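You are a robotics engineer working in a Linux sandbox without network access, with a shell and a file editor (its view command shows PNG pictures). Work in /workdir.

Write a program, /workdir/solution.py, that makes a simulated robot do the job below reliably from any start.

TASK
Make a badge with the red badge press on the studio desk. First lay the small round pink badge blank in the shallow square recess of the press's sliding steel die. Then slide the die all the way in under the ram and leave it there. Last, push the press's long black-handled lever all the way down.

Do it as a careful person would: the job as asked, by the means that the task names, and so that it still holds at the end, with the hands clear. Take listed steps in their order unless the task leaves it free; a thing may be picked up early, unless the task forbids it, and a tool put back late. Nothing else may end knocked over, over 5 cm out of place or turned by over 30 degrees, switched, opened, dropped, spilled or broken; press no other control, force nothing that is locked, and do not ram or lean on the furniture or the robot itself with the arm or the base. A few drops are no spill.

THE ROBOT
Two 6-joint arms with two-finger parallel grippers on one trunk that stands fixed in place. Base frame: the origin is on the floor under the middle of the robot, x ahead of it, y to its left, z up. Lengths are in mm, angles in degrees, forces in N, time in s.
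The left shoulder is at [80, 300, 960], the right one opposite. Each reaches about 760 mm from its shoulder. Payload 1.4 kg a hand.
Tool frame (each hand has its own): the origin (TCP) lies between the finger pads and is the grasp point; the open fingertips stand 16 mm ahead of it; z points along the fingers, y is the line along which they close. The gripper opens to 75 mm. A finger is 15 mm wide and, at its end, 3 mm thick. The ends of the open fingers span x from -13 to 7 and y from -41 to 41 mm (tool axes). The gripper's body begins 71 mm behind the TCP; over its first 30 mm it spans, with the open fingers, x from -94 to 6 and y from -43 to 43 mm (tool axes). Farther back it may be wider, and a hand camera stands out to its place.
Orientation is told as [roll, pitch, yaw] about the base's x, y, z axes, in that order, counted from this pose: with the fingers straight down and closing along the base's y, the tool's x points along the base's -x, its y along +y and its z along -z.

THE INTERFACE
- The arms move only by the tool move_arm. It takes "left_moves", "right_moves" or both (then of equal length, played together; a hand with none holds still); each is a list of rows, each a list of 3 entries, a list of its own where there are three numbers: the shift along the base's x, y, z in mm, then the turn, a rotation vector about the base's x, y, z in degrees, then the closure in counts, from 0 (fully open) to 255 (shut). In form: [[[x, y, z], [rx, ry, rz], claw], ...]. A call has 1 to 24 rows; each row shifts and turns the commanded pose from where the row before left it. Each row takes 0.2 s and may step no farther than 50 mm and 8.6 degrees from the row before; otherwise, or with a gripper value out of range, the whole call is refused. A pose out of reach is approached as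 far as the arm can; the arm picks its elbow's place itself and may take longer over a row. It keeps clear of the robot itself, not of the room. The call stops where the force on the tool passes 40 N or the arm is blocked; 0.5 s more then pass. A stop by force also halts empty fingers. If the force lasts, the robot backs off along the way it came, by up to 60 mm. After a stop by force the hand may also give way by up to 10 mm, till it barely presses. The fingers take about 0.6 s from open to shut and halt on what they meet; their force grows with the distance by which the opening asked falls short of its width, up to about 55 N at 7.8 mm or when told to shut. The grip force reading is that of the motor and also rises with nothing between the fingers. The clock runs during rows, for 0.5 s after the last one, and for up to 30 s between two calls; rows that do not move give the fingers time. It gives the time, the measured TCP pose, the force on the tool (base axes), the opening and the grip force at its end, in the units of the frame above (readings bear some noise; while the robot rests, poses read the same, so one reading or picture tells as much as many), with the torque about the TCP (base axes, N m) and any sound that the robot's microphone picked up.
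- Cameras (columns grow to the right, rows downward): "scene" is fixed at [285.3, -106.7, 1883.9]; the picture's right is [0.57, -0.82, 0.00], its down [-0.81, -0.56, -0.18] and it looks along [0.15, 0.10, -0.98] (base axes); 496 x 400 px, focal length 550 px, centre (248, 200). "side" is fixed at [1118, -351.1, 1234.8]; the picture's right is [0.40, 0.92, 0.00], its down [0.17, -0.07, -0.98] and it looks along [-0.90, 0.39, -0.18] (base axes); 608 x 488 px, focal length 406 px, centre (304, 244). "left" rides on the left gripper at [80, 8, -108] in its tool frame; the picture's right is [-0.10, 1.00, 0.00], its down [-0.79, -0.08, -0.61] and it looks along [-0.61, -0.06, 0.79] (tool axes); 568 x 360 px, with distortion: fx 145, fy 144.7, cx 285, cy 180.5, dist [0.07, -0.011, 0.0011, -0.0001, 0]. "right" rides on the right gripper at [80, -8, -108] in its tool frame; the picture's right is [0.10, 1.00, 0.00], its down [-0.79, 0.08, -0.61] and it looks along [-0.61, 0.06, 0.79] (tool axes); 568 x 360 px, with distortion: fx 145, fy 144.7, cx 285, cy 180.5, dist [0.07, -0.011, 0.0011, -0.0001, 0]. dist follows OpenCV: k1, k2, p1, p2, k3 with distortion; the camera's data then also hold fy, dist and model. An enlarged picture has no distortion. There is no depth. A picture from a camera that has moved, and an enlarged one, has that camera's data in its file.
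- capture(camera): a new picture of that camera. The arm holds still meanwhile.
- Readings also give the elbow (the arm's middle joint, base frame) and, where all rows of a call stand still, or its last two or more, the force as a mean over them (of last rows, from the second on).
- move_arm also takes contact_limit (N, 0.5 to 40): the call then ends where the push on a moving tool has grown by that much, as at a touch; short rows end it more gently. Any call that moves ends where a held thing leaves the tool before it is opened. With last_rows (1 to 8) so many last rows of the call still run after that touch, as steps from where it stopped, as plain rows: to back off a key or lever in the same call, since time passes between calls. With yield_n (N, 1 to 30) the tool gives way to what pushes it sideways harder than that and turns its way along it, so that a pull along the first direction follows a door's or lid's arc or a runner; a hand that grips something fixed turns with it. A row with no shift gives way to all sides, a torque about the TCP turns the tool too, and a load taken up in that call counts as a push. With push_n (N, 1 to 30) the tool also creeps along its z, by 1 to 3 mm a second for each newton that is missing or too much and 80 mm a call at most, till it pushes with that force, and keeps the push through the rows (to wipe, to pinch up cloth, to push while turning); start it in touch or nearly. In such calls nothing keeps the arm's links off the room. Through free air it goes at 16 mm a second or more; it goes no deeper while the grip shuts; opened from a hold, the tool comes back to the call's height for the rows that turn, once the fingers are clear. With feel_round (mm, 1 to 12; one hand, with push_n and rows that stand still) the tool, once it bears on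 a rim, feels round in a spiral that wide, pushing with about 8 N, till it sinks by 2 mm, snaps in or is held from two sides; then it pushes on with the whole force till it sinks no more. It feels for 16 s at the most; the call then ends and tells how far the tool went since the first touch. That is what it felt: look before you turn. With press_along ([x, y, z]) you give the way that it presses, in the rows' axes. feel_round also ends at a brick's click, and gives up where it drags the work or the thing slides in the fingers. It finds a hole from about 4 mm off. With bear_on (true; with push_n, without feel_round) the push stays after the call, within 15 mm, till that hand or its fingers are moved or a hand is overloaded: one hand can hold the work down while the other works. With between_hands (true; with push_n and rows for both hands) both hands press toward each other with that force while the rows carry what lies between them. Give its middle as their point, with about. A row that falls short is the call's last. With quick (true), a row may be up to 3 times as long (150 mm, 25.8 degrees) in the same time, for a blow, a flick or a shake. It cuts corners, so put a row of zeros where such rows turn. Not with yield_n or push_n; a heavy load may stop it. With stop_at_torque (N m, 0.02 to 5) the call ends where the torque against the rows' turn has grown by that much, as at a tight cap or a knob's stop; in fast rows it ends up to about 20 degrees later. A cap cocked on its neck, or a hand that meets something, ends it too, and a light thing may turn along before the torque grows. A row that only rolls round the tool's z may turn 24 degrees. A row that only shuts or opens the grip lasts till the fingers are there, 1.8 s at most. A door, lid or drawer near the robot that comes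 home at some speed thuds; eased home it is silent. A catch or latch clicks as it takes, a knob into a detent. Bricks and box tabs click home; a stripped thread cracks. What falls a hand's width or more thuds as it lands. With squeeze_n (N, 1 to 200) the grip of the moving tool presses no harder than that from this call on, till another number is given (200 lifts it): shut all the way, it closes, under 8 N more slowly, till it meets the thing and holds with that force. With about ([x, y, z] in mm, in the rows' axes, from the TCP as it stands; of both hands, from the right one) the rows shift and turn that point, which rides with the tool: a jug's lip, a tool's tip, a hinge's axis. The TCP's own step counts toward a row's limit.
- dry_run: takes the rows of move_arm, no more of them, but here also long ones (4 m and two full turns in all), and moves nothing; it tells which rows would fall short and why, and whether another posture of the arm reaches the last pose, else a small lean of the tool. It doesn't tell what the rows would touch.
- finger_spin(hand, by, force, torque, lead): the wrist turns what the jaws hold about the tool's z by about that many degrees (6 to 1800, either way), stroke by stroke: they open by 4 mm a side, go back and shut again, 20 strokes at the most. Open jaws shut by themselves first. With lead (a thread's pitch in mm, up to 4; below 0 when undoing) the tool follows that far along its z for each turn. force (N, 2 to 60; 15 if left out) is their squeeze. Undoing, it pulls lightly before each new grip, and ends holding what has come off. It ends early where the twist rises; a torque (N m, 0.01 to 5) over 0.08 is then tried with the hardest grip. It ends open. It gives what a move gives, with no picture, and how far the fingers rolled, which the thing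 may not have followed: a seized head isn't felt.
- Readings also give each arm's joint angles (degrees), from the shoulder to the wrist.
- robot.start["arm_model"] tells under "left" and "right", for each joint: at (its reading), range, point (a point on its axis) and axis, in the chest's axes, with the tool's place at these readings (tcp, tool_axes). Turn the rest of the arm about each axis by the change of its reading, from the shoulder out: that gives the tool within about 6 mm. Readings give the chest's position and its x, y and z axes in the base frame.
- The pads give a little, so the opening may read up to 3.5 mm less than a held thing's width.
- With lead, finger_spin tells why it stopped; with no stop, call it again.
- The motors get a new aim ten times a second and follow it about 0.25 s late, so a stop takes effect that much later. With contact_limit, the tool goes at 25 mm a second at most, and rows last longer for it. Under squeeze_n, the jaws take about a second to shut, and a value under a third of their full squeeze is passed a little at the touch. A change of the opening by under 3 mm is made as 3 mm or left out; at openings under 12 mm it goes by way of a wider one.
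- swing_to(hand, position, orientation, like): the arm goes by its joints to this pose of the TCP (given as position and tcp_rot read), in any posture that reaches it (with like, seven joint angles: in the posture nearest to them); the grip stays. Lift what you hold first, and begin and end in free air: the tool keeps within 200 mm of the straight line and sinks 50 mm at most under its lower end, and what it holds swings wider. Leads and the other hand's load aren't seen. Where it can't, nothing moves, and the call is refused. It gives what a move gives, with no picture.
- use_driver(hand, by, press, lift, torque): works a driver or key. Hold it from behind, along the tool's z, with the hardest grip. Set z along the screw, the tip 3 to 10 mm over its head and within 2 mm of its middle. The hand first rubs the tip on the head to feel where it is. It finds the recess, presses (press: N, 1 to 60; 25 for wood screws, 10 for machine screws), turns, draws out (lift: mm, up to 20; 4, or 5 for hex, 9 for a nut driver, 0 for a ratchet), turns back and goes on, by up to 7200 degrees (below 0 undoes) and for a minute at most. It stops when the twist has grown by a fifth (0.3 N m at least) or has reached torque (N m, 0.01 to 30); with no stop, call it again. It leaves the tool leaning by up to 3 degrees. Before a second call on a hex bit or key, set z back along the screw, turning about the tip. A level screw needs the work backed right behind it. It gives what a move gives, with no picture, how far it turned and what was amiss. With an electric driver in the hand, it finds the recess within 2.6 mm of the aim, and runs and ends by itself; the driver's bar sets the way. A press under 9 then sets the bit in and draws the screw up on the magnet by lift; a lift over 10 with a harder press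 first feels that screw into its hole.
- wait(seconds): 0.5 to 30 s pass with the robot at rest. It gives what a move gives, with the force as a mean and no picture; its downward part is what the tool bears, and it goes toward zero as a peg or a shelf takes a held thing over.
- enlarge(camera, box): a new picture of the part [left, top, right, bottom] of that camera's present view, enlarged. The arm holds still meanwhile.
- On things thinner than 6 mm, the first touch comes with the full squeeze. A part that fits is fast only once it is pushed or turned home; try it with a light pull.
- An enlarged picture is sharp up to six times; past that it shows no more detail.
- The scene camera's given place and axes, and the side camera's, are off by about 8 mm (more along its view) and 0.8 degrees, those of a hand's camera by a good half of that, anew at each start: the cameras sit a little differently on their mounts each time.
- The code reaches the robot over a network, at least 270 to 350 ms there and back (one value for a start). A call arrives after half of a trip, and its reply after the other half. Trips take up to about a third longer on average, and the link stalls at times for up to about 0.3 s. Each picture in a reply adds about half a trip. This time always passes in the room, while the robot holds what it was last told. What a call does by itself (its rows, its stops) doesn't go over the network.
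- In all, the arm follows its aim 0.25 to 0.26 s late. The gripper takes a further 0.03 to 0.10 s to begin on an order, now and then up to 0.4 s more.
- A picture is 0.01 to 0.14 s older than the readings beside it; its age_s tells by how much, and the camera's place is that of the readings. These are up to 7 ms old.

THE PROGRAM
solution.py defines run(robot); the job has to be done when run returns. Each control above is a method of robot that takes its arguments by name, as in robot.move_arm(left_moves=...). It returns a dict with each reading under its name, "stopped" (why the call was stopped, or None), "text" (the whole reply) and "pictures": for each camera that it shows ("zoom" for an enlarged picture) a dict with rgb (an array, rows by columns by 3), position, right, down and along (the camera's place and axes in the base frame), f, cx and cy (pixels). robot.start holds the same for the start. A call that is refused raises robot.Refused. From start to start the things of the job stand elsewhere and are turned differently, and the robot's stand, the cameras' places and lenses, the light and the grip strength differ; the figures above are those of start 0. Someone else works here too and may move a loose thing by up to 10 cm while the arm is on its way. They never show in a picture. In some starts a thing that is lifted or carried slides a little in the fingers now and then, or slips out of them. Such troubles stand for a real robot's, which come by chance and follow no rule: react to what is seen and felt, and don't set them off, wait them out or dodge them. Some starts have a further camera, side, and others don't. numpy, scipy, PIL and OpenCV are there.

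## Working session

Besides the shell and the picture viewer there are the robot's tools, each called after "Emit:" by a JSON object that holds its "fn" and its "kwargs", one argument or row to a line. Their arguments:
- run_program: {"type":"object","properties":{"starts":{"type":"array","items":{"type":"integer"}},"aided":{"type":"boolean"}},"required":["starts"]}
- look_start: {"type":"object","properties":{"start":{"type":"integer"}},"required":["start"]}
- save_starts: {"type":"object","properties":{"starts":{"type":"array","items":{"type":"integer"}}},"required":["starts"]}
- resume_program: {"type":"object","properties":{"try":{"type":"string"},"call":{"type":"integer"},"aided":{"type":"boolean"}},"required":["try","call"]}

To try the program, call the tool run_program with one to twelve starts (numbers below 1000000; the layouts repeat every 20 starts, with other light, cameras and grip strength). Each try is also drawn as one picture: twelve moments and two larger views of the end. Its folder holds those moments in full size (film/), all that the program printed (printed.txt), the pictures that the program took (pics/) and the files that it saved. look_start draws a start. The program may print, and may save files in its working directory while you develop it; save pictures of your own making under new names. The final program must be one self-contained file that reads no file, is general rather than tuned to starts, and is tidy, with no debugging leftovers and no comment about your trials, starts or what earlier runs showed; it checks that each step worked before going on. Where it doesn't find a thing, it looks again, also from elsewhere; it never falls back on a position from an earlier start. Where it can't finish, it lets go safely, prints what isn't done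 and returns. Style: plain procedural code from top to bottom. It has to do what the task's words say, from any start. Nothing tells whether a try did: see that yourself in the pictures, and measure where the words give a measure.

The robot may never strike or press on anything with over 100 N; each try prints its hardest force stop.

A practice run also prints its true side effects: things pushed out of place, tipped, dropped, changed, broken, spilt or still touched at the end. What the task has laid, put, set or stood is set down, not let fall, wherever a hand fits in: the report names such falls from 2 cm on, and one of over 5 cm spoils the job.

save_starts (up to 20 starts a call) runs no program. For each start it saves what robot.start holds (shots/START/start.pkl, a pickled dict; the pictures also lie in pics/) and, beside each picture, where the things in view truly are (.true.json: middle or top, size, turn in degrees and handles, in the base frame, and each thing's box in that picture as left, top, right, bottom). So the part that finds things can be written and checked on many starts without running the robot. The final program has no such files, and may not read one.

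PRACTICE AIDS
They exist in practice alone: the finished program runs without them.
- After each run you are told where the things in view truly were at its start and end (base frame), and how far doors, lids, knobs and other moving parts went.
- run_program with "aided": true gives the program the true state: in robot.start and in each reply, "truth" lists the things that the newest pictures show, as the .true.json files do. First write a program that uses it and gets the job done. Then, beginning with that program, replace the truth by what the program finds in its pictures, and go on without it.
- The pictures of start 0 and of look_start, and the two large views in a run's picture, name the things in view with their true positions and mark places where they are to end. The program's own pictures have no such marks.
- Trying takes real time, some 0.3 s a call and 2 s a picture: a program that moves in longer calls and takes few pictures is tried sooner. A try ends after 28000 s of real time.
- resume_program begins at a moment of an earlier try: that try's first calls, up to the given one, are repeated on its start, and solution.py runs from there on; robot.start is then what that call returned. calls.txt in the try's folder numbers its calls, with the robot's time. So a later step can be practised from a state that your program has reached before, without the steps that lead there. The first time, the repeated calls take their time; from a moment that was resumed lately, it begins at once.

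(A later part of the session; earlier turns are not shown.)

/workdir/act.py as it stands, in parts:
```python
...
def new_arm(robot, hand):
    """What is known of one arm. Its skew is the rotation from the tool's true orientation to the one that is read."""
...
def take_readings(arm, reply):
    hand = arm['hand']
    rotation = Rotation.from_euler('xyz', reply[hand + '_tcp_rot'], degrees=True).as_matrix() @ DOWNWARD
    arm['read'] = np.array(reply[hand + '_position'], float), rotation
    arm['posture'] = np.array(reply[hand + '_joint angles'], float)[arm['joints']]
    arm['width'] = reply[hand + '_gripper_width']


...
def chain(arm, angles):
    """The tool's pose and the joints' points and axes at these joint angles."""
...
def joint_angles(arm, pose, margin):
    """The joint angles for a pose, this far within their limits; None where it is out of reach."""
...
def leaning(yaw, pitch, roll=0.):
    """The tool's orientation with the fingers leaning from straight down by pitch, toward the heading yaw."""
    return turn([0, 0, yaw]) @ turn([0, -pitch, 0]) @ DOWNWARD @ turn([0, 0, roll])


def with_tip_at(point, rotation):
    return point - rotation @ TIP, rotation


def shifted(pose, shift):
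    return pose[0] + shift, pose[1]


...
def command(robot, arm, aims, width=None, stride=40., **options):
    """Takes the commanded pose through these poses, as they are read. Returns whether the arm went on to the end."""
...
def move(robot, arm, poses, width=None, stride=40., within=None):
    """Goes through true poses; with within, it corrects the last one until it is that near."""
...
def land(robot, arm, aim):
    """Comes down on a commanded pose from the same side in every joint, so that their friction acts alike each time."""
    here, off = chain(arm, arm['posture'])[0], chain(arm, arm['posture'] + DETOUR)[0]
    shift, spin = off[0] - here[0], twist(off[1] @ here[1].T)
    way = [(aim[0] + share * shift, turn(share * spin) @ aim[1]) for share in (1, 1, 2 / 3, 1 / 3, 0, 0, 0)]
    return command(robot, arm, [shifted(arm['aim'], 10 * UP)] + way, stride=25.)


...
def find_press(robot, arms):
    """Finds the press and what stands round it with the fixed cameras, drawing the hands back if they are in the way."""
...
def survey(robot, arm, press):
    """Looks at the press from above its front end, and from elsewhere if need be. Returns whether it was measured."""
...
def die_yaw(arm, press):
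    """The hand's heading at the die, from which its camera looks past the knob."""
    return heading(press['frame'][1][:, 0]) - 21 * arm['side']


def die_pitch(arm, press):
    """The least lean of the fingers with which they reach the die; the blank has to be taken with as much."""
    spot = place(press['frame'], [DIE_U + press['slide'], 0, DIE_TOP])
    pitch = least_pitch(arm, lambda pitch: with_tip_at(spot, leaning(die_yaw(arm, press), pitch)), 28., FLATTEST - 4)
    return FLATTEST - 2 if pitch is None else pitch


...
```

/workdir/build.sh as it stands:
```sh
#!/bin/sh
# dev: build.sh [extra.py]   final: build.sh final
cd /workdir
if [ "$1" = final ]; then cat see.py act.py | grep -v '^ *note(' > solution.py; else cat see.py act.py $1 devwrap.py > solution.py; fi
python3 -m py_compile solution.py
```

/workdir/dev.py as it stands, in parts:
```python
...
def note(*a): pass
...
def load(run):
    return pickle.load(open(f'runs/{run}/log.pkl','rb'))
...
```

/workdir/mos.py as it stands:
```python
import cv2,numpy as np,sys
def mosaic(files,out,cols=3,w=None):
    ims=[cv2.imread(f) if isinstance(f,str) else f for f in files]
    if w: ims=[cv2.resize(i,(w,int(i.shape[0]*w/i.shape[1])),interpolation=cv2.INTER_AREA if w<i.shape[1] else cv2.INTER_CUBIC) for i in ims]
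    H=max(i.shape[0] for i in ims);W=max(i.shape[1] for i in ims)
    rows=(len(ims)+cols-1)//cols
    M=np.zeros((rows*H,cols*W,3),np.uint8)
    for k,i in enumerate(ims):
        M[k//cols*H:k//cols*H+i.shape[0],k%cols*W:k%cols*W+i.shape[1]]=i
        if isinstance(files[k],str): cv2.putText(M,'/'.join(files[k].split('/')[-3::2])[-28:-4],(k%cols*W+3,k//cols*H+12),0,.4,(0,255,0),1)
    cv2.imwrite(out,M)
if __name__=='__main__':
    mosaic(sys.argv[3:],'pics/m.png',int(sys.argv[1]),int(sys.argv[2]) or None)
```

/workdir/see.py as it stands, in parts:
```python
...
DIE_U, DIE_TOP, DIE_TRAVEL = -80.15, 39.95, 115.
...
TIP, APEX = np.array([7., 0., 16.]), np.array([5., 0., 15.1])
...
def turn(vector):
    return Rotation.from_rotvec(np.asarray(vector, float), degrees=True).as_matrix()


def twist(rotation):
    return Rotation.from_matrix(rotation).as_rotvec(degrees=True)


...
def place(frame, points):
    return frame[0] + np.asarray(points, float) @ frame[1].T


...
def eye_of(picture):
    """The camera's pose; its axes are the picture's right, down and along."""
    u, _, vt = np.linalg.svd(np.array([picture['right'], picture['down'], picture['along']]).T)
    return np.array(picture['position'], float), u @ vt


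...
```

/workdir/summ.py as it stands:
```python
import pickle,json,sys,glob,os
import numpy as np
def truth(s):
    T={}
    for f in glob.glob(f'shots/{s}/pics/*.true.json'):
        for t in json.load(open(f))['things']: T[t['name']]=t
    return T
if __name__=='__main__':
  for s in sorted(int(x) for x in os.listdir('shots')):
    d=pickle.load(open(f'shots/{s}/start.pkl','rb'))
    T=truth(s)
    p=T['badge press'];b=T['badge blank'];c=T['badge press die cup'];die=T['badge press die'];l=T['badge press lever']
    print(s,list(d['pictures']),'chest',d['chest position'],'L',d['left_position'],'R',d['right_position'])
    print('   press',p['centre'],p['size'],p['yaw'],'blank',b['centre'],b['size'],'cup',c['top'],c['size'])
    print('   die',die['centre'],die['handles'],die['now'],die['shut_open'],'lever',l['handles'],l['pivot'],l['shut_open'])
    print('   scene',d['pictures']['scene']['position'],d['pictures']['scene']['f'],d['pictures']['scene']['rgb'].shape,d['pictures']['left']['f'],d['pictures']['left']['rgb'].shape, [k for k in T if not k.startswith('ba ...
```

```bash
cd /workdir && sed -n '421,$p' act.py
```

```text
    yaw, pitch = grasp_turn(arm, press, place(press['frame'], spot))
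    point = place(press['frame'], [spot[0], spot[1], 82 if near else 45]) - 15 * turn([0, 0, yaw])[:, 0]
    travel(robot, arm, press, with_tip_at(point, leaning(yaw, pitch)), OPENING)
    if near:
        look_at_press(robot, arm, press, rough=True)
    return look_at_blank(robot, arm, place(press['frame'], spot), slack=35., slant=24. if near else 8.)


def find_blank(robot, arm, press):
    """The blank's middle and normal as seen from close by; the arm steps aside if it hides the blank."""
    for aside in (None, None, (270, 340), None, (300, 150), (270, 340)):
        if aside is not None:
            point = np.array([aside[0], aside[1] * arm['side'], press['frame'][0][2] + 155])
            travel(robot, arm, press, (point, leaning(bearing_to(arm, point), 20.)), 70)
            press.update(find_press(robot, [arm]))
        spot = blank_from_afar(robot, arm, press)
        if press['surveyed'] or survey(robot, arm, press):
            if arm['lens shift'] is None:
                calibrate_lens(robot, arm, press)
            seen = None if spot is None else look_from_above(robot, arm, press, spot)
            if seen is not None:
                return seen
    raise RuntimeError('the blank was not found')


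def held_blank(robot, arm, grip):
    """The blank's middle and normal in tool axes, if it is still between the fingers."""
    if arm['width'] < 30:
        return None
    picture, eye = hand_picture(robot, arm, place(tool_of(arm), grip[0]), BLANK_RADIUS + 8)
    tool = tool_of(arm)
    seen = ring_in(picture, eye, place(tool, grip[0]), tool[1] @ grip[1], 16.)
    if seen is None or length(local(tool, seen[0]) - TIP) > 15:
        return None
    note('held', local(tool, seen[0]) - TIP, np.degrees(seen[1][:2]), arm['width'])
    return local(tool, seen[0]), tool[1].T @ seen[1]


def straddle(robot, arm, press, centre, normal):
    """Brings the open fingertips down on both sides of the blank, level with its underside.

    Returns where the blank then is in tool axes; None if it has gone or the hand does not get there."""
    askew = length(normal[:2]) > .12
    upright = normal if askew else UP
    yaw, pitch = grasp_turn(arm, press, centre, upright)
    axes, rotation = tilt_to(upright) @ turn([0, 0, yaw]), tilt_to(upright) @ leaning(yaw, pitch)
    reach = axes @ [2.5 / np.tan(np.radians(2 * pitch)), 0, BLANK_HEIGHT]
    move(robot, arm, [with_tip_at(centre - reach + 24 * upright, rotation)], OPENING, 15., within=8.)
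    aim = aim_for(arm, with_tip_at(centre - reach + 7 * upright, rotation))
    for attempt in range(9):
        if not land(robot, arm, aim):
            break
        seen = look_at_blank(robot, arm, centre, normal)
        if seen is None or length(seen[0] - centre) > 20:
            return None
        centre, normal = seen
        if attempt == 0:
            trail = arm['aim'][0] - arm['read'][0]
            if not askew and not on_die(press, centre) and length(normal[:2]) < .06:
                centre, normal = straighten(arm, tilt_to(normal), centre), UP
        error = (place(tool_of(arm), TIP) - (centre - reach)) @ axes
        slope = np.degrees(tool_of(arm)[1][:, 1] @ upright)
        note('grasp error', error, 'slope', slope, 'trail', arm['aim'][0] - arm['read'][0] - trail, 'elbow', arm['posture'][2])
        if max(abs(error[0]) / 1.6, abs(error[1]) / 3.5, error[2] / .95, abs(slope) / 1.3) < 1 + attempt / 7:
            return local(tool_of(arm), centre), tool_of(arm)[1].T @ upright
        goal = with_tip_at(centre - reach + 6 * (abs(error[1]) > 7 and attempt < 3) * upright, rotation)
        aim = aim_for(arm, goal)
        aim = goal[0] + trail + np.clip(aim[0] - goal[0] - trail, -4, 4), aim[1]
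    arm['failed yaws'].append(yaw)
    return None


def pick_up(robot, arm, press, centre, normal):
    """Takes the blank by its rim and lifts it a little. Returns where it is in tool axes, or None."""
    grip = straddle(robot, arm, press, centre, normal)
    if grip is None:
        return None
    set_fingers(robot, arm, 0, squeeze_n=15)
    note('closed', arm['width'])
    if arm['width'] > 30:
        move(robot, arm, [shifted(tool_of(arm), 16 * UP)], stride=8., within=7.)
    return held_blank(robot, arm, (grip[0] * [1, 0, 1], grip[1]))


def let_go(robot, arm, press):
    """Lowers whatever the fingers hold onto what lies below, opens them and lifts the hand."""
    if arm['claw'] == 255 and arm['width'] > 30:
        tip = local(press['frame'], place(tool_of(arm), TIP))
        above = tip + circle(50 * UP, UP, np.array([0., 22.]), np.arange(8) * np.pi / 4).reshape(-1, 3)
        drop = min(first_hit(press_parts(press['slide']), spot, -UP[None])[0][0] for spot in above) - 50
        move(robot, arm, [shifted(tool_of(arm), -max(drop - 1, 0) * UP)], stride=8., within=3.)
    set_fingers(robot, arm, OPENING, squeeze_n=200)
    move(robot, arm, [shifted(tool_of(arm), 35 * UP)], stride=15.)


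def carry_to_die(robot, arm, press, rotation):
    """Carries the blank low over the desk and in from the side of the press. Returns whether nothing stopped it."""
    frame, tool = press['frame'], tool_of(arm)
    u, v, _ = local(frame, place(tool, TIP))
    side = 1 if v > 0 else -1
    if abs(u) < 150 and abs(v) < 85:
        way = [[u, v, 56]]
    else:
        way = [[-125, 115 * side, 26], [-110, 88 * side, 42], [-100, 70 * side, 56]]
        if u < 0 and abs(v) < 85:
            way.insert(0, [min(u, -190), 90 * side, 24])
    over_die = with_tip_at(place(frame, [DIE_U + press['slide'] - 5, 0, 57]), rotation)
    return (move(robot, arm, [with_tip_at(place(frame, spot), tool[1]) for spot in way], stride=20., within=5.)
            and move(robot, arm, [over_die], stride=15.))


def set_in_recess(robot, arm, press, grip):
    """Lands the blank until it hangs just over the recess, and lets go. Returns whether it got that far."""
    rotation = leaning(die_yaw(arm, press), np.degrees(np.arccos(-tool_of(arm)[1][2, 2])))
    going = carry_to_die(robot, arm, press, rotation)
    for attempt in range(24):
        grip = held_blank(robot, arm, grip) if going else None
        if grip is None or not look_at_press(robot, arm, press, blank=place(tool_of(arm), grip[0])):
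            return False
        tool = tool_of(arm)
        error = off_recess(press, place(tool, grip[0]))[:2]
        gap = local(press['frame'], place(tool, TIP))[2] - DIE_TOP
        note('place error', error, 'gap', gap, 'slope', np.degrees(tool[1][2, 1]), 'elbow', arm['posture'][2])
        if np.abs(error).max() < .55 + .02 * attempt and gap < 4:
            set_fingers(robot, arm, OPENING)
            return True
        spot = place(press['frame'], [RECESS_U + press['slide'], 0, DIE_TOP + (2.3 if attempt else 4.)])
        goal = spot - rotation @ grip[0] * [1, 1, 0] - rotation @ TIP * UP, rotation
        going = land(robot, arm, aim_for(arm, goal, 1. if attempt < 2 or length(error) > 2.5 else .6))
    return False


def lay_blank(robot, arm, press):
    """Finds the blank and lays it in the recess, again and again until it is seen to lie there."""
    seen = find_blank(robot, arm, press)
    for _ in range(10):
        if seated(press, *seen):
            return
        grip, seen = pick_up(robot, arm, press, *seen), None
        laid = grip is not None and set_in_recess(robot, arm, press, grip)
        let_go(robot, arm, press)
        if laid and look_at_press(robot, arm, press):
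            seen = look_at_blank(robot, arm, place(press['frame'], [RECESS_U + press['slide'], 0, DIE_TOP + 1]))
        seen = seen or find_blank(robot, arm, press)
    if not seated(press, *seen):
        raise RuntimeError('the blank does not come to lie in the recess')


# ---------------------------------------------------------------- the die and the lever

def knob_pose(arm, press, slide):
    """The tool's pose on the die's knob; the farther in, the flatter the hand, to stay clear of the press's head."""
    frame = press['frame']

    def pose_at(pitch):
        return with_tip_at(place(frame, [KNOB_U + slide + 3, 0, KNOB_TOP - 14]), leaning(heading(frame[1][:, 0]), pitch))

    pitch = least_pitch(arm, pose_at, 30 + .14 * slide, 64.)
    if pitch is None:
        raise RuntimeError('the knob is out of reach')
    return pose_at(pitch)


def slide_die(robot, arm, press):
    """Takes the die by its knob, pushes it against its stop and looks whether it stands there."""
    along = press['frame'][1][:, 0]
    for _ in range(3):
        poses = [knob_pose(arm, press, slide) for slide in np.linspace(press['slide'], DIE_TRAVEL, 7)]
        travel(robot, arm, press, shifted(poses[0], 32 * UP), 50)
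        move(robot, arm, poses[:1], stride=10., within=3.)
        set_fingers(robot, arm, 0, squeeze_n=15)
        note('knob', arm['width'], local(press['frame'], place(tool_of(arm), TIP)))
        if 9 < arm['width'] < 22:
            start = place(tool_of(arm), TIP)
            push_home(robot, arm, [(pose, pose[0], along) for pose in poses[1:]], 10., 14.)
            press['slide'] = min(press['slide'] + (place(tool_of(arm), TIP) - start) @ along, DIE_TRAVEL)
            command(robot, arm, [pressing_aim(arm, arm['posture'], arm['read'][0], 2 * along)], stride=10.)
        set_fingers(robot, arm, 50, squeeze_n=200)
        move(robot, arm, [shifted(tool_of(arm), 40 * UP - 40 * along)], stride=15.)
        if not survey(robot, arm, press):
            raise RuntimeError('the die cannot be seen')
        if press['slide'] > DIE_TRAVEL - 1.5:
            return
    raise RuntimeError('the die does not go all the way in')


def lever_station(arm, press, rise):
    """The tool's pose with the lever's handle between the fingers, the handle's place and its way down."""
    frame = press['frame']
    cosine, sine = np.cos(np.radians(rise)), np.sin(np.radians(rise))
    handle = place(frame, [PIVOT_U - LEVER_LENGTH * cosine, -28 * arm['side'], PIVOT_Z + LEVER_LENGTH * sine])

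    def pose_at(pitch):
        rotation = leaning(heading(frame[1][:, 0]), pitch, 90 * arm['side'])
        return handle + (FORK_DEPTH - .35 * (rise - LEVER_DOWN)) * rotation[:, 2], rotation

    pitch = least_pitch(arm, pose_at, 16 + .55 * rise, 100.)
    if pitch is None:
        raise RuntimeError('the lever is out of reach')
    return pose_at(pitch), handle, frame[1] @ [-sine, 0, -cosine]


def before_lever(arm, press):
    """The tool's pose with the open fingers a little short of the lever's handle."""
    fork = lever_station(arm, press, LEVER_UP)[0]
    return shifted(fork, -100 * fork[1][:, 2])


def push_lever(robot, arm, press):
    """Forks the lever's handle, pushes it down to its stop, eases it up again and draws the hand out."""
    axes = press['frame'][1]
    below = shifted(before_lever(arm, press), axes @ [-70, 0, -70])
    move(robot, arm, [shifted(tool_of(arm), axes @ [-40, 0, 80]), below], 72)
    for _ in range(3):
        move(robot, arm, [before_lever(arm, press)], within=5.)
        note('handle was', lever_station(arm, press, LEVER_UP)[1])
        look_at_press(robot, arm, press, rough=True)
        note('handle now', lever_station(arm, press, LEVER_UP)[1])
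        stations = [lever_station(arm, press, rise) for rise in np.linspace(LEVER_UP, LEVER_DOWN, 10)[1:]]
        fork, before = lever_station(arm, press, LEVER_UP)[0], before_lever(arm, press)
        move(robot, arm, [before, fork], stride=15., within=6.)
        set_fingers(robot, arm, 0, squeeze_n=6)
        note('fork', local(press['frame'], arm['read'][0]), arm['width'], 'pitch', np.degrees(np.arccos(-fork[1][2, 2])), 'elbow', arm['posture'][2])
        down, back = False, [fork]
        if 10 < arm['width'] < 36:
            set_fingers(robot, arm, 30, squeeze_n=200)
            down = push_home(robot, arm, stations, 12., 34.)
            note('down', down)
            back = [pose for pose, *_ in stations[::-1] if pose[0][2] > arm['read'][0][2]] + back
        command(robot, arm, [(pose[0], arm['skew'] @ pose[1]) for pose in back], 72, 12., squeeze_n=200)
        note('back', arm['read'][0] - fork[0])
        move(robot, arm, [before, below], stride=20.)
        if down:
            return
    raise RuntimeError('the lever does not go all the way down')


# ---------------------------------------------------------------- the job

def choose_arm(robot, arms, press):
    """Takes the arm that faces the press squarely, and draws the other one back if it is in the way."""
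    middle, along = press['frame'][0], press['frame'][1][:, 0]
    arm, other = sorted(arms, key=lambda arm: -unit((middle - arm['points'][0]) * [1, 1, 0]) @ along)
    if length(other['read'][0] - middle) < 480:
        move(robot, other, [shifted(tool_of(other), [-110, 170 * other['side'], 25])])
    return arm


def run(robot):
    steps = [(lay_blank, 'laying the blank in the recess'), (slide_die, 'sliding the die in'),
             (push_lever, 'pushing the lever down')]
    arms, arm = [new_arm(robot, hand) for hand in ('left', 'right')], None
    try:
        press = find_press(robot, arms)
        arm = choose_arm(robot, arms, press)
        while steps:
            steps[0][0](robot, arm, press)
            del steps[0]
        print('Done: the blank lies in the recess, the die is in and the lever has been all the way down.')
    except (RuntimeError, robot.Refused) as trouble:
        print('Not done: ' + ', '.join(name for _, name in steps) + f' ({trouble}).')
        if arm is not None:
            let_go(robot, arm, press)
```

```bash
cd /workdir && cat t24.py devwrap.py lg.sh && cat x_land.py | head -80; ls runs | tail -20
```

```text
from dev import *
run,a,b=sys.argv[1],int(sys.argv[2]),int(sys.argv[3])
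L=load(run)
class Rb: start=L[0][2]
arm=new_arm(Rb,'left');aim=arm['read']
for i,(n,k,r) in enumerate(L):
    if n!='move_arm' or 'left_moves' not in k: continue
    for row in k['left_moves']: aim=aim[0]+row[0],turn(row[1])@aim[1]
    take_readings(arm,r)
    if r['stopped']: aim=arm['read']
    if a<=i<=b:
        q=joint_angles(arm,aim,-1.);print(i,len(k['left_moves']),'aim',q.round(1),'trail',(q-arm['posture']).round(1))


# ---- development wrapper (not part of the final program)
import pickle, traceback
_LOG, _OUT = [], []
def _fmt(x):
    if isinstance(x, np.ndarray): return '[' + ' '.join('%.2f' % v for v in x.ravel()) + ']'
    if isinstance(x, (float, np.floating)): return '%.2f' % x
    return str(x)
def note(*a):
    if not _OUT: _OUT.append(open('out.txt', 'w'))
    print('#%d' % (len(_LOG) - 1), *map(_fmt, a), file=_OUT[0], flush=True)
class _Spy:
    def __init__(s, robot): s._r = robot; s.start = robot.start; s.Refused = robot.Refused; _LOG.append(('start', {}, robot.start)); s.last = None
    def __getattr__(s, name):
        def call(**k):
            r = getattr(s._r, name)(**k); _LOG.append((name, k, r))
            extra = [x[:140] for x in r['text'].split('\n') if x.startswith(('stopped', 'heard')) or 'out of reach' in x]
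            if extra: note('  !!', extra)
            t = {t['name']: t for t in r.get('truth') or []}
            if name == 'move_arm' and 'badge blank' in t:
                b = t['badge blank']; now = (b['centre'], b.get('tilt'), t.get('badge press die', {}).get('now'), t.get('badge press lever', {}).get('now'), t.get('badge press', {}).get('centre'))
                if now != s.last: note('  truth', r['clock'], *now)
                s.last = now
            return r
        return call
_run = run
def run(robot):
    try: _run(_Spy(robot))
    except Exception: note(traceback.format_exc()); print(traceback.format_exc()[-300:])
    finally: pickle.dump(_LOG, open('log.pkl', 'wb'))
#!/bin/sh
# compact log view: lg.sh run [from] [to]   (T=1 keeps the truth lines, S=1 the stations)
pat=" ring \| held \| P0 "; [ -z "$T" ] && pat="$pat\| truth "; [ -z "$S" ] && pat="$pat\| station "; [ -n "$A" ] && pat="NOTHING"
sed 's/\[[4-6][0-9][0-9].0, -*[0-9]*.0, 840.0\]//; s/left hand out of reach, approached as far as the arm can/OOR/; s/; the commanded pose is now the measured one//; s/\.0,/,/g; s/ press span / P/; s/ share//; s/\(\.[0-9]\)[0-9]\([] ]\)/\1\2/g' runs/$1/out.txt | grep -v "$pat" | awk -v a=${2:-0} -v b=${3:-9999} '{n=substr($1,2)+0; if(n>=a && n<=b) print}' | cut -c1-130

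def run(robot):
    arms = [new_arm(robot, hand) for hand in ('left', 'right')]
    press = find_press(robot, arms); arm = arms[0]
    survey(robot, arm, press)
    rot = leaning(die_yaw(arm, press), die_pitch(arm, press))
    pose = with_tip_at(place(press['frame'], [DIE_U, 0, DIE_TOP + 16]), rot)
    move(robot, arm, [pose], 39); move(robot, arm, [pose]); look_at_press(robot, arm, press)
    base = arm['aim']; rng = np.random.default_rng(0); Rp = press['frame'][1]
    def jaim(aim, dq):
        q = joint_angles(arm, (aim[0], arm['skew'].T @ aim[1]), 0.)
        return chain(arm, q + dq)[0]
    for name, dq, n in (('j1.5', np.array([1., -1.5, -1.5, -1.5, 0, 0]), 3), ('j2.5', np.array([1.5, -2., -2., -3, 0, 0]), 6)):
        rows = []
        for k in range(7):
            d = rng.uniform(-1.5, 1.5, 3); aim = shifted(base, d)
            command(robot, arm, [jaim(aim, dq)] * 2, stride=25.)
            up = arm['read'][0] - aim[0]
            command(robot, arm, [jaim(aim, dq * (1 - (i + 1) / n)) for i in range(n)] + [aim, aim], stride=50.)
            r1 = arm['read'][0] - aim[0]
            look_at_press(robot, arm, press)
            rows.append(np.r_[Rp.T @ up, Rp.T @ r1, Rp.T @ (arm['read'][0] - aim[0]), local(press['frame'], place(tool_of(arm), TIP)) - Rp.T @ d])
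        rows = np.array(rows)
        note('RES', name, 'mean', rows.mean(0)); note('RES sd', rows[1:].std(0))
        for r in rows: note('RES  ', r[6:] - rows.mean(0)[6:])
011_start2
012_start10
012_start11
012_start12
012_start2
012_start5
012_start6
013_start0
014_start0
015_start0
016_start11
016_start12
016_start2
016_start8
017_start2
018_start11
019_start11
019_start12
019_start7
019_start8
```

```bash
cd /workdir && ./lg.sh 019_start11 | cut -c1-170 | grep -n -E "place error|grasp error|turn |seat" | head -60
```

```text
4:#6 P10 0.9 slide 0.7 shift [-30.5 -16.8 -14.1] turn [0.5 0.1 -0.8]
8:#12 turn 0.0 pitch 46.0 margin 8.0 room 95.2 99.70
10:#17 seat [-145.2 229.2 -35.3] tilt 0.81
11:#17 turn 0.0 pitch 46.0 margin 8.0 room 97.1 97.19
12:#20 grasp error [6.5 -0.4 15.3] slope -0.1 trail [0.0 0.0 0.0] elbow 85.20
13:#22 grasp error [1.1 -0.7 -0.6] slope -0.0 trail [-1.1 0.8 0.7] elbow 84.30
15:#31 place error [-6.4 -6.3] gap 10.3 slope 0.0 elbow 42.60
16:#34 place error [5.2 1.4] gap 10.6 slope 0.5 elbow 35.60
17:#37 place error [0.0 -2.8] gap 0.1 slope 0.1 elbow 40.80
18:#40 place error [-2.0 -0.1] gap 0.3 slope -0.8 elbow 35.40
19:#43 place error [-1.3 -0.3] gap 1.0 slope 0.1 elbow 40.30
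20:#46 place error [-3.2 -0.8] gap -0.3 slope -0.0 elbow 40.70
21:#49 place error [1.7 2.8] gap 4.6 slope -0.0 elbow 36.30
22:#52 place error [3.1 -0.8] gap 3.4 slope 0.3 elbow 37.20
23:#55 place error [-1.1 0.7] gap 1.9 slope 0.0 elbow 40.50
24:#58 place error [-2.2 -0.3] gap 2.2 slope -0.3 elbow 38.90
25:#61 place error [0.2 -2.4] gap 3.1 slope 0.1 elbow 39.80
26:#64 place error [1.9 1.9] gap 4.4 slope 0.1 elbow 37.90
27:#67 place error [-0.4 -1.5] gap 2.7 slope -0.1 elbow 38.30
28:#70 place error [-0.6 -1.3] gap -0.1 slope -0.0 elbow 39.50
29:#73 place error [-0.7 3.2] gap 2.7 slope -0.1 elbow 37.50
30:#76 place error [0.1 -1.5] gap -0.2 slope 0.0 elbow 40.40
31:#79 place error [-3.3 -2.2] gap 0.9 slope -0.2 elbow 39.60
32:#82 place error [3.3 -0.1] gap 4.0 slope 0.2 elbow 37.00
33:#85 place error [-1.9 -1.1] gap -0.2 slope -0.2 elbow 39.70
34:#88 place error [-1.5 0.6] gap 1.6 slope -0.0 elbow 39.20
35:#91 place error [2.7 1.3] gap 3.7 slope 0.4 elbow 38.60
36:#94 place error [-0.5 0.0] gap 4.3 slope -0.0 elbow 38.70
37:#97 place error [-0.7 -0.9] gap 4.3 slope -0.2 elbow 38.50
38:#100 place error [0.0 -0.0] gap 2.0 slope -0.0 elbow 39.10
39:#105 seat [0.0 0.3 0.7] tilt 0.12
```

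```bash
cd /workdir && python3 t24.py 019_start11 28 102; cat dev.py; ls runs/019_start11; head -40 runs/019_start11/calls.txt | cut -c1-120
```

```text
28 1 aim [ 33.4  64.7  51.9  22.  104.8  15.1] trail [ 0.1  1.  -0.8  0.4  0.1  0.2]
29 8 aim [ 32.4  70.   41.1  31.2  67.5 -26.1] trail [-0.2  1.1 -1.5  0.8 -0.4 -0.5]
32 9 aim [ 31.7  73.4  36.2  32.2  66.3 -26.8] trail [-0.2  0.7  0.6  0.1 -0.1 -0.1]
35 8 aim [ 31.8  72.7  39.1  30.9  66.7 -26.4] trail [-0.4  1.4 -1.7  1.9  0.1  0. ]
38 9 aim [ 31.6  73.4  36.9  32.7  66.9 -26.2] trail [-0.3 -0.1  1.5 -1.   0.3 -0. ]
41 9 aim [ 31.7  72.4  39.1  30.8  67.  -26.2] trail [-0.3  1.2 -1.2  1.1 -0.  -0. ]
44 9 aim [ 31.6  72.9  37.8  31.5  66.8 -26.3] trail [-0.4  1.8 -2.9  1.6 -0.2 -0.1]
47 9 aim [ 31.5  73.8  35.6  32.4  66.5 -26.3] trail [-0.2  0.9 -0.7  0.3 -0.1 -0. ]
50 8 aim [ 31.8  72.9  37.9  31.1  66.7 -26.3] trail [-0.3  0.3  0.7  0.  -0.2  0. ]
53 8 aim [ 31.6  72.1  39.6  30.6  66.5 -26.2] trail [-0.3  1.  -0.9  1.1 -0.3 -0.1]
56 9 aim [ 31.7  72.8  38.2  31.4  66.5 -26.2] trail [-0.2  1.1 -0.7  0.2 -0.1 -0. ]
59 9 aim [ 31.7  72.9  38.1  31.1  66.6 -26.3] trail [-0.5  1.5 -1.7  1.2 -0.3 -0.2]
62 9 aim [ 31.5  73.3  37.4  31.6  66.5 -26.3] trail [-0.3  1.1 -0.5  0.8  0.   0. ]
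65 8 aim [ 31.7  73.   38.2  31.5  66.7 -26.2] trail [-0.4  1.  -0.1  0.2 -0.1 -0. ]
68 9 aim [ 31.7  72.9  38.4  31.2  66.7 -26.2] trail [-0.3  1.1 -1.1  1.1 -0.1 -0. ]
71 9 aim [ 31.6  73.   38.   31.6  66.7 -26.3] trail [-0.1  0.6  0.5 -0.2 -0.1  0. ]
74 9 aim [ 31.9  72.6  39.1  30.5  66.6 -26.2] trail [-0.1  1.1 -1.3  1.4  0.1  0.1]
77 9 aim [ 31.8  72.8  38.1  31.4  66.8 -26.1] trail [-0.3  1.3 -1.5  0.4  0.   0.2]
80 9 aim [ 31.7  73.4  37.   31.3  66.7 -26.1] trail [-0.3  0.7  0.   0.2 -0.1  0. ]
83 8 aim [ 31.6  72.6  38.7  30.8  66.7 -26.2] trail [-0.4  1.  -1.   0.5 -0.1 -0.1]
86 9 aim [ 31.5  72.9  38.   31.1  66.6 -26.2] trail [-0.4  1.2 -1.2  0.4 -0.1  0.2]
89 9 aim [ 31.6  73.   37.7  31.1  66.6 -26.2] trail [-0.3  1.  -0.9  1.1 -0.2  0.1]
92 8 aim [ 31.6  73.   37.7  31.8  66.6 -26.1] trail [-0.3  1.3 -1.   0.7 -0.2  0.2]
95 9 aim [ 31.6  73.2  37.7  31.6  66.6 -26.1] trail [-0.4  1.4 -0.8  0.3  0.   0. ]
98 9 aim [ 31.6  73.2  37.9  31.2  66.7 -26.1] trail [-0.3  1.4 -1.2  0.8  0.   0.1]
101 1 aim [ 31.6  73.2  37.9  31.2  66.7 -26.1] trail [-0.3  0.6  0.3 -0.4  0.2  0.1]
102 1 aim [ 31.6  73.2  37.9  31.2  66.7 -26.1] trail [-0.3  0.6  0.3 -0.4  0.2  0.1]
import pickle,sys,time
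exec(open('see.py').read());exec(open('act.py').read())
from mos import mosaic
np.set_printoptions(suppress=True,linewidth=200,precision=2)
def note(*a): pass
from summ import truth
def load(run):
    return pickle.load(open(f'runs/{run}/log.pkl','rb'))
def true_frame(s):
    T=truth(s%20);c=np.array(T['badge press']['centre']);c[2]=745
    return c,turn([0,0,T['badge press']['yaw']+90])
def shot(L,i,hand='left'):
    class Rb: start=L[0][2]
    arm=new_arm(Rb,hand);j=max(k for k in range(i) if L[k][0] in('move_arm','start'));take_readings(arm,L[j][2])
    p=dict(L[i][2]['pictures']['zoom']);e=eye_of(p);R=e[1]@arm['mount'][1].T;arm['read']=e[0]-R@arm['mount'][0],R
    cover(p,e,[place(arm['read'],h) for h in hand_hulls(arm['width'])],int(4*p['f']/145))
    return p,e,arm
def overlay(p,e,frame,slide,k=1.5,reach=3):
    eye=local(frame,e[0]),frame[1].T@e[1]
    im=cv2.resize((255*(p['rgb'][...,::-1]/255.)**.7).astype(np.uint8),None,fx=k,fy=k,interpolation=cv2.INTER_CUBIC)
    X,N,ch,sl=visible_edges(p,eye,press_parts(slide));f,ac,g=trace_edges(p,eye,X,N,ch,reach);px=pixels(p,eye,X);r=((px-f)*ac).sum(1)
    for q,rr,gg in zip(px,r,g): cv2.circle(im,tuple(((q+.5)*k).astype(int)),1,(0,255,0) if gg and abs(rr)<.5 else (0,255,255) if gg and abs(rr)<1 else (255,0,255),-1)
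    return im[::-1,::-1].copy()
calls.txt
film
film.png
log.pkl
out.txt
pics
printed.txt
solution.py
1 0.2 s capture
2 4.9 s move_arm
3 5.2 s capture
4 5.7 s enlarge
5 9.7 s move_arm
6 10.1 s enlarge
7 13.7 s move_arm
8 15.1 s move_arm
9 16.8 s move_arm
10 17.1 s enlarge
11 19.3 s move_arm
12 19.7 s enlarge
13 22.1 s move_arm
14 23.1 s move_arm
15 24.4 s move_arm
16 25.4 s move_arm
17 25.7 s enlarge
18 27.6 s move_arm
19 30.1 s move_arm
20 30.4 s enlarge
21 33.0 s move_arm
22 33.4 s enlarge
23 35.8 s move_arm
24 37.2 s move_arm
25 38.5 s move_arm
26 38.8 s enlarge
27 42.8 s move_arm
28 43.9 s move_arm
29 46.3 s move_arm
30 46.6 s enlarge
31 47.1 s enlarge
32 50.1 s move_arm
33 50.4 s enlarge
34 51.0 s enlarge
35 53.7 s move_arm
36 54.1 s enlarge
37 54.6 s enlarge
38 57.5 s move_arm
39 57.9 s enlarge
40 58.4 s enlarge
```

```bash
cd /workdir && cat > t25.py <<'E'
from dev import *
run,a,b=sys.argv[1],int(sys.argv[2]),int(sys.argv[3])
L=load(run)
class Rb: start=L[0][2]
arm=new_arm(Rb,'left');aim=arm['read']
for i,(n,k,r) in enumerate(L):
    if n=='move_arm' and 'left_moves' in k:
        for row in k['left_moves']: aim=aim[0]+row[0],turn(row[1])@aim[1]
        take_readings(arm,r)
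        if r['stopped']: aim=arm['read']
        if a<=i<=b:
            q=joint_angles(arm,aim,-1.);c=chain(arm,arm['posture'])[0]
            print(i,len(k['left_moves']),'q',arm['posture'],'cart trail',(aim[0]-arm['read'][0]).round(1),twist(aim[1]@arm['read'][1].T).round(1),'fk-read',(c[0]-arm['read'][0]).round(1))
    elif n=='enlarge' and a<=i<=b and k['camera']=='left':
        e=eye_of(r['pictures']['zoom']);R=e[1]@arm['mount'][1].T;p=e[0]-R@arm['mount'][0]
        print('   ',i,'moved since',(p-arm['read'][0]).round(1),twist(R@arm['read'][1].T).round(1))
E
python3 t25.py 019_start11 29 56; python3 t25.py 019_start11 95 102
```

```text
29 8 q [ 32.6  68.9  42.6  30.4  67.9 -25.6] cart trail [ 1.7  0.5 -4. ] [ 0.1  0.2 -0.5] fk-read [ 0.3  0.2 -0.6]
    30 moved since [-0.3 -0.6  0.6] [-0.1 -0.   0. ]
    31 moved since [-0.2 -0.5  0.9] [-0.2 -0.   0. ]
32 9 q [ 31.9  72.7  35.6  32.1  66.4 -26.7] cart trail [ -2.8   3.3 -10.8] [ 0.6  1.  -0. ] fk-read [ 0.1 -0.4  0.5]
    33 moved since [-0.6  0.   0.9] [-0.1 -0.1  0.1]
    34 moved since [-0.6  0.   0.8] [-0.1 -0.1  0.1]
35 8 q [ 32.2  71.3  40.8  29.   66.6 -26.4] cart trail [-0.8  5.  -8.2] [0.9 1.3 0.4] fk-read [-0.6 -0.3 -0.7]
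    36 moved since [-0.3 -0.2  1. ] [-0.1 -0.1  0.1]
    37 moved since [-0.3 -0.2  1. ] [-0.1 -0.1  0.1]
38 9 q [ 31.9  73.5  35.4  33.7  66.6 -26.2] cart trail [ 0.4  4.  -6.6] [0.4 0.2 0.5] fk-read [-0.2 -0.2  0. ]
    39 moved since [-0.3 -0.3  0.9] [-0.1 -0.1  0.1]
    40 moved since [-0.2 -0.3  0.9] [-0.1 -0.1  0.1]
41 9 q [ 32.   71.2  40.3  29.7  67.  -26.2] cart trail [ 1.   3.7 -6.2] [0.5 0.8 0.3] fk-read [ 0.4 -0.2  0.5]
    42 moved since [-0.5 -0.4  0.8] [-0.1 -0.1  0.1]
    43 moved since [-0.4 -0.3  0.8] [-0.1 -0.   0.1]
44 9 q [ 32.   71.1  40.7  29.9  67.  -26.2] cart trail [ 3.3  2.3 -4.2] [0.1 0.5 0.2] fk-read [ 0.1 -0.1 -0. ]
    45 moved since [-0.3 -0.1  0.9] [-0.2 -0.   0. ]
    46 moved since [-0.3 -0.1  0.9] [-0.2 -0.   0. ]
47 9 q [ 31.7  72.9  36.3  32.1  66.6 -26.3] cart trail [ 0.4  1.8 -6.3] [0.3 0.5 0.2] fk-read [ 0.2  0.1 -0.2]
    48 moved since [-0.3 -0.3  1.1] [-0.1 -0.1  0.1]
    49 moved since [-0.2 -0.3  1.1] [-0.1 -0.1  0.1]
50 8 q [ 32.1  72.6  37.2  31.1  66.9 -26.3] cart trail [-1.1  4.4 -7.5] [0.3 0.9 0.2] fk-read [0.5 0.1 0.2]
    51 moved since [-0.3 -0.2  0.9] [-0.1 -0.1  0. ]
    52 moved since [-0.3 -0.1  0.7] [-0.1 -0.1  0. ]
53 8 q [ 31.9  71.1  40.5  29.5  66.8 -26.1] cart trail [-1.   3.  -7.2] [0.4 1.  0.1] fk-read [-0.1 -0.5  0.1]
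    54 moved since [-0.5 -0.4  0.7] [-0.1 -0.1  0.1]
    55 moved since [-0.5 -0.3  0.7] [-0.1 -0.1  0.1]
56 9 q [ 31.9  71.7  38.9  31.2  66.6 -26.2] cart trail [ 0.7  2.2 -7.3] [0.3 0.5 0.1] fk-read [ 0.2 -0.2  0.3]
95 9 q [ 32.   71.8  38.5  31.3  66.6 -26.1] cart trail [  0.6   4.1 -10.9] [0.5 0.8 0.4] fk-read [-0.3 -0.  -0.7]
    96 moved since [-0.4 -0.   0.6] [-0.2 -0.1  0.1]
    97 moved since [-0.4 -0.   0.5] [-0.2 -0.   0.1]
98 9 q [ 31.9  71.8  39.1  30.4  66.7 -26.2] cart trail [ 0.4  3.7 -9.5] [0.5 1.  0.3] fk-read [ 0.4  0.2 -0.2]
    99 moved since [-0.3 -0.1  0.9] [-0.2 -0.  -0. ]
    100 moved since [-0.3 -0.1  0.9] [-0.1 -0.  -0. ]
101 1 q [ 31.9  72.6  37.6  31.6  66.5 -26.2] cart trail [ 1.   3.9 -7.9] [0.4 0.5 0.5] fk-read [0.3 0.2 0.1]
102 1 q [ 31.9  72.6  37.6  31.6  66.5 -26.2] cart trail [ 1.   3.9 -7.9] [0.4 0.5 0.5] fk-read [0.3 0.2 0.1]
```

```bash
cd /workdir && cat > x_land2.py <<'E'

def run(robot):
    arms = [new_arm(robot, hand) for hand in ('left', 'right')]
    press = find_press(robot, arms); arm = arms[0]
    survey(robot, arm, press)
    rot = leaning(die_yaw(arm, press), die_pitch(arm, press))
    pose = with_tip_at(place(press['frame'], [DIE_U, 0, DIE_TOP + 22]), rot)
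    move(robot, arm, [pose], 39); move(robot, arm, [pose])
    base = arm['aim']; rng = np.random.default_rng(0); Rp = press['frame'][1]
    def jaim(aim, dq):
        q = joint_angles(arm, (aim[0], arm['skew'].T @ aim[1]), 0.)
        return chain(arm, q + dq)[0]
    def rec(aim):
        q = joint_angles(arm, (aim[0], arm['skew'].T @ aim[1]), 0.)
        return np.r_[Rp.T @ (place(arm['read'], TIP) - place(aim, TIP)), q - arm['posture']]
    def report(name, rows):
        rows = np.array(rows)
        note('RES', name, 'mean', rows[1:].mean(0), 'sd', rows[1:].std(0))
        for r in rows: note('ROW  ', r - rows[1:].mean(0))
    rows = []
    for k in range(6):
        land(robot, arm, base); rows.append(rec(base))
    report('land same', rows)
    rows = []
    for k in range(6):
        command(robot, arm, [base]); rows.append(rec(base))
    report('zero rows', rows)
    rows = []
    for k in range(7):
        aim = shifted(base, rng.uniform(-1.5, 1.5, 3)); land(robot, arm, aim); rows.append(rec(aim))
    report('land random', rows)
    for name, dq, n in (('j3', np.array([1.5, -2., -3., -3, 2, 0]), 6), ('j3 back', np.array([1.5, -4., 3., -3, 2, 0]), 6), ('sh', np.array([1.5, -3., 0, 0, 0, 0]), 6)):
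        rows = []
        for k in range(7):
            aim = shifted(base, rng.uniform(-1.5, 1.5, 3))
            command(robot, arm, [jaim(aim, dq)] * 3 + [jaim(aim, dq * (1 - (i + 1) / n)) for i in range(n)] + [aim, aim], stride=25.)
            rows.append(rec(aim))
        report(name, rows)
    for axis in (0, 1):
        land(robot, arm, base); r0 = place(arm['read'], TIP); aim = base
        for sign in (1, -1):
            for k in range(8):
                aim = shifted(aim, sign * Rp[:, axis]); command(robot, arm, [aim])
                note('STEP', axis, sign, Rp.T @ (aim[0] - base[0]), Rp.T @ (place(arm['read'], TIP) - r0), arm['posture'])
E
./build.sh x_land2.py
```

```text
(no output)
```

Emit:
{"fn": "run_program", "kwargs": {
  "starts": [11],
  "aided": true
}}

```text
start 11: the program ran to its end; ended at 159 s after 79 calls; force stops 0; side effects: badger die was not taken as far as it goes; picture: runs/020_start11/film.png
truly, at the start (base frame, mm): badge blank middle [628.0, 181.0, 747.0], turned 128.0 degrees; badge press die cup top [573.0, -78.0, 782.0], turned -135.0 degrees; badge press die middle [570.0, -75.0, 774.0], slid to 0.0 (shut 0.0, open 115.0); badge press lever middle [628.0, -133.0, 1084.0], turned to -0.0 degrees (shut 0.0, open 55.0); plectrum middle [425.0, -126.0, 746.0], turned -135.0 degrees; badge press ram middle [654.0, -159.0, 845.0], slid to 0.0 (shut 0.0, open 29.0); badge press middle [629.0, -134.0, 840.0], turned -135.0 degrees
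truly, at the end (base frame, mm): badge blank middle [628.0, 181.0, 747.0], turned 128.0 degrees; badge press die cup top [573.0, -78.0, 782.0], turned -135.0 degrees; badge press die middle [570.0, -75.0, 774.0], slid to 0.0 (shut 0.0, open 115.0); badge press lever middle [628.0, -133.0, 1084.0], turned to -0.0 degrees (shut 0.0, open 55.0); badge press middle [629.0, -134.0, 840.0], turned -135.0 degrees; badge press ram middle [654.0, -159.0, 845.0], slid to 0.0 (shut 0.0, open 29.0); plectrum middle [425.0, -126.0, 746.0], turned -135.0 degrees; keyboard pitch wheel middle [822.0, -56.0, 804.0], turned to -0.0 degrees (shut -40.0, open 40.0); keyboard modulation wheel middle [837.0, -71.0, 804.0], turned to -0.0 degrees (shut -40.0, open 40.0); c two key middle [855.0, -93.0, 798.0], slid to -0.0 (shut 0.0, open 9.0); d two key middle [867.0, -116.0, 798.0], slid to -0.0 (shut 0.0, open 9.0); c sharp two key middle [886.0, -81.0, 804.0], slid to -0.0 (shut 0.0, open 9.0); e two key middle [890.0, -129.0, 798.0], slid to -0.0 (shut 0.0, open 9.0); d sharp two key middle [902.0, -98.0, 804.0], slid to -0.0 (shut 0.0, open 9.0); f two key middle [904.0, -143.0, 798.0], slid to -0.0 (shut 0.0, open 9.0); g two key middle [917.0, -166.0, 798.0], slid to -0.0 (shut 0.0, open 9.0)
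truly, parts that move: badge press die slides from 0 (shut) to 115 (open) mm: 0 at the start, 0 to 0 on the way, 0 at the end; badge press lever turns from 0 (shut) to 55 (open) degrees: -0 at the start, -0 to -0 on the way, -0 at the end; badge press ram slides from 0 (shut) to 29 (open) mm: 0 at the start, 0 to 0 on the way, 0 at the end; keyboard pitch wheel turns from -40 (shut) to 40 (open) degrees: -0 at the start, -0 to -0 on the way, -0 at the end; keyboard modulation wheel turns from -40 (shut) to 40 (open) degrees: -0 at the start, -0 to -0 on the way, -0 at the end; c two key slides from 0 (shut) to 9 (open) mm: -0 at the start, -0 to -0 on the way, -0 at the end; d two key slides from 0 (shut) to 9 (open) mm: -0 at the start, -0 to -0 on the way, -0 at the end; c sharp two key slides from 0 (shut) to 9 (open) mm: -0 at the start, -0 to -0 on the way, -0 at the end
```

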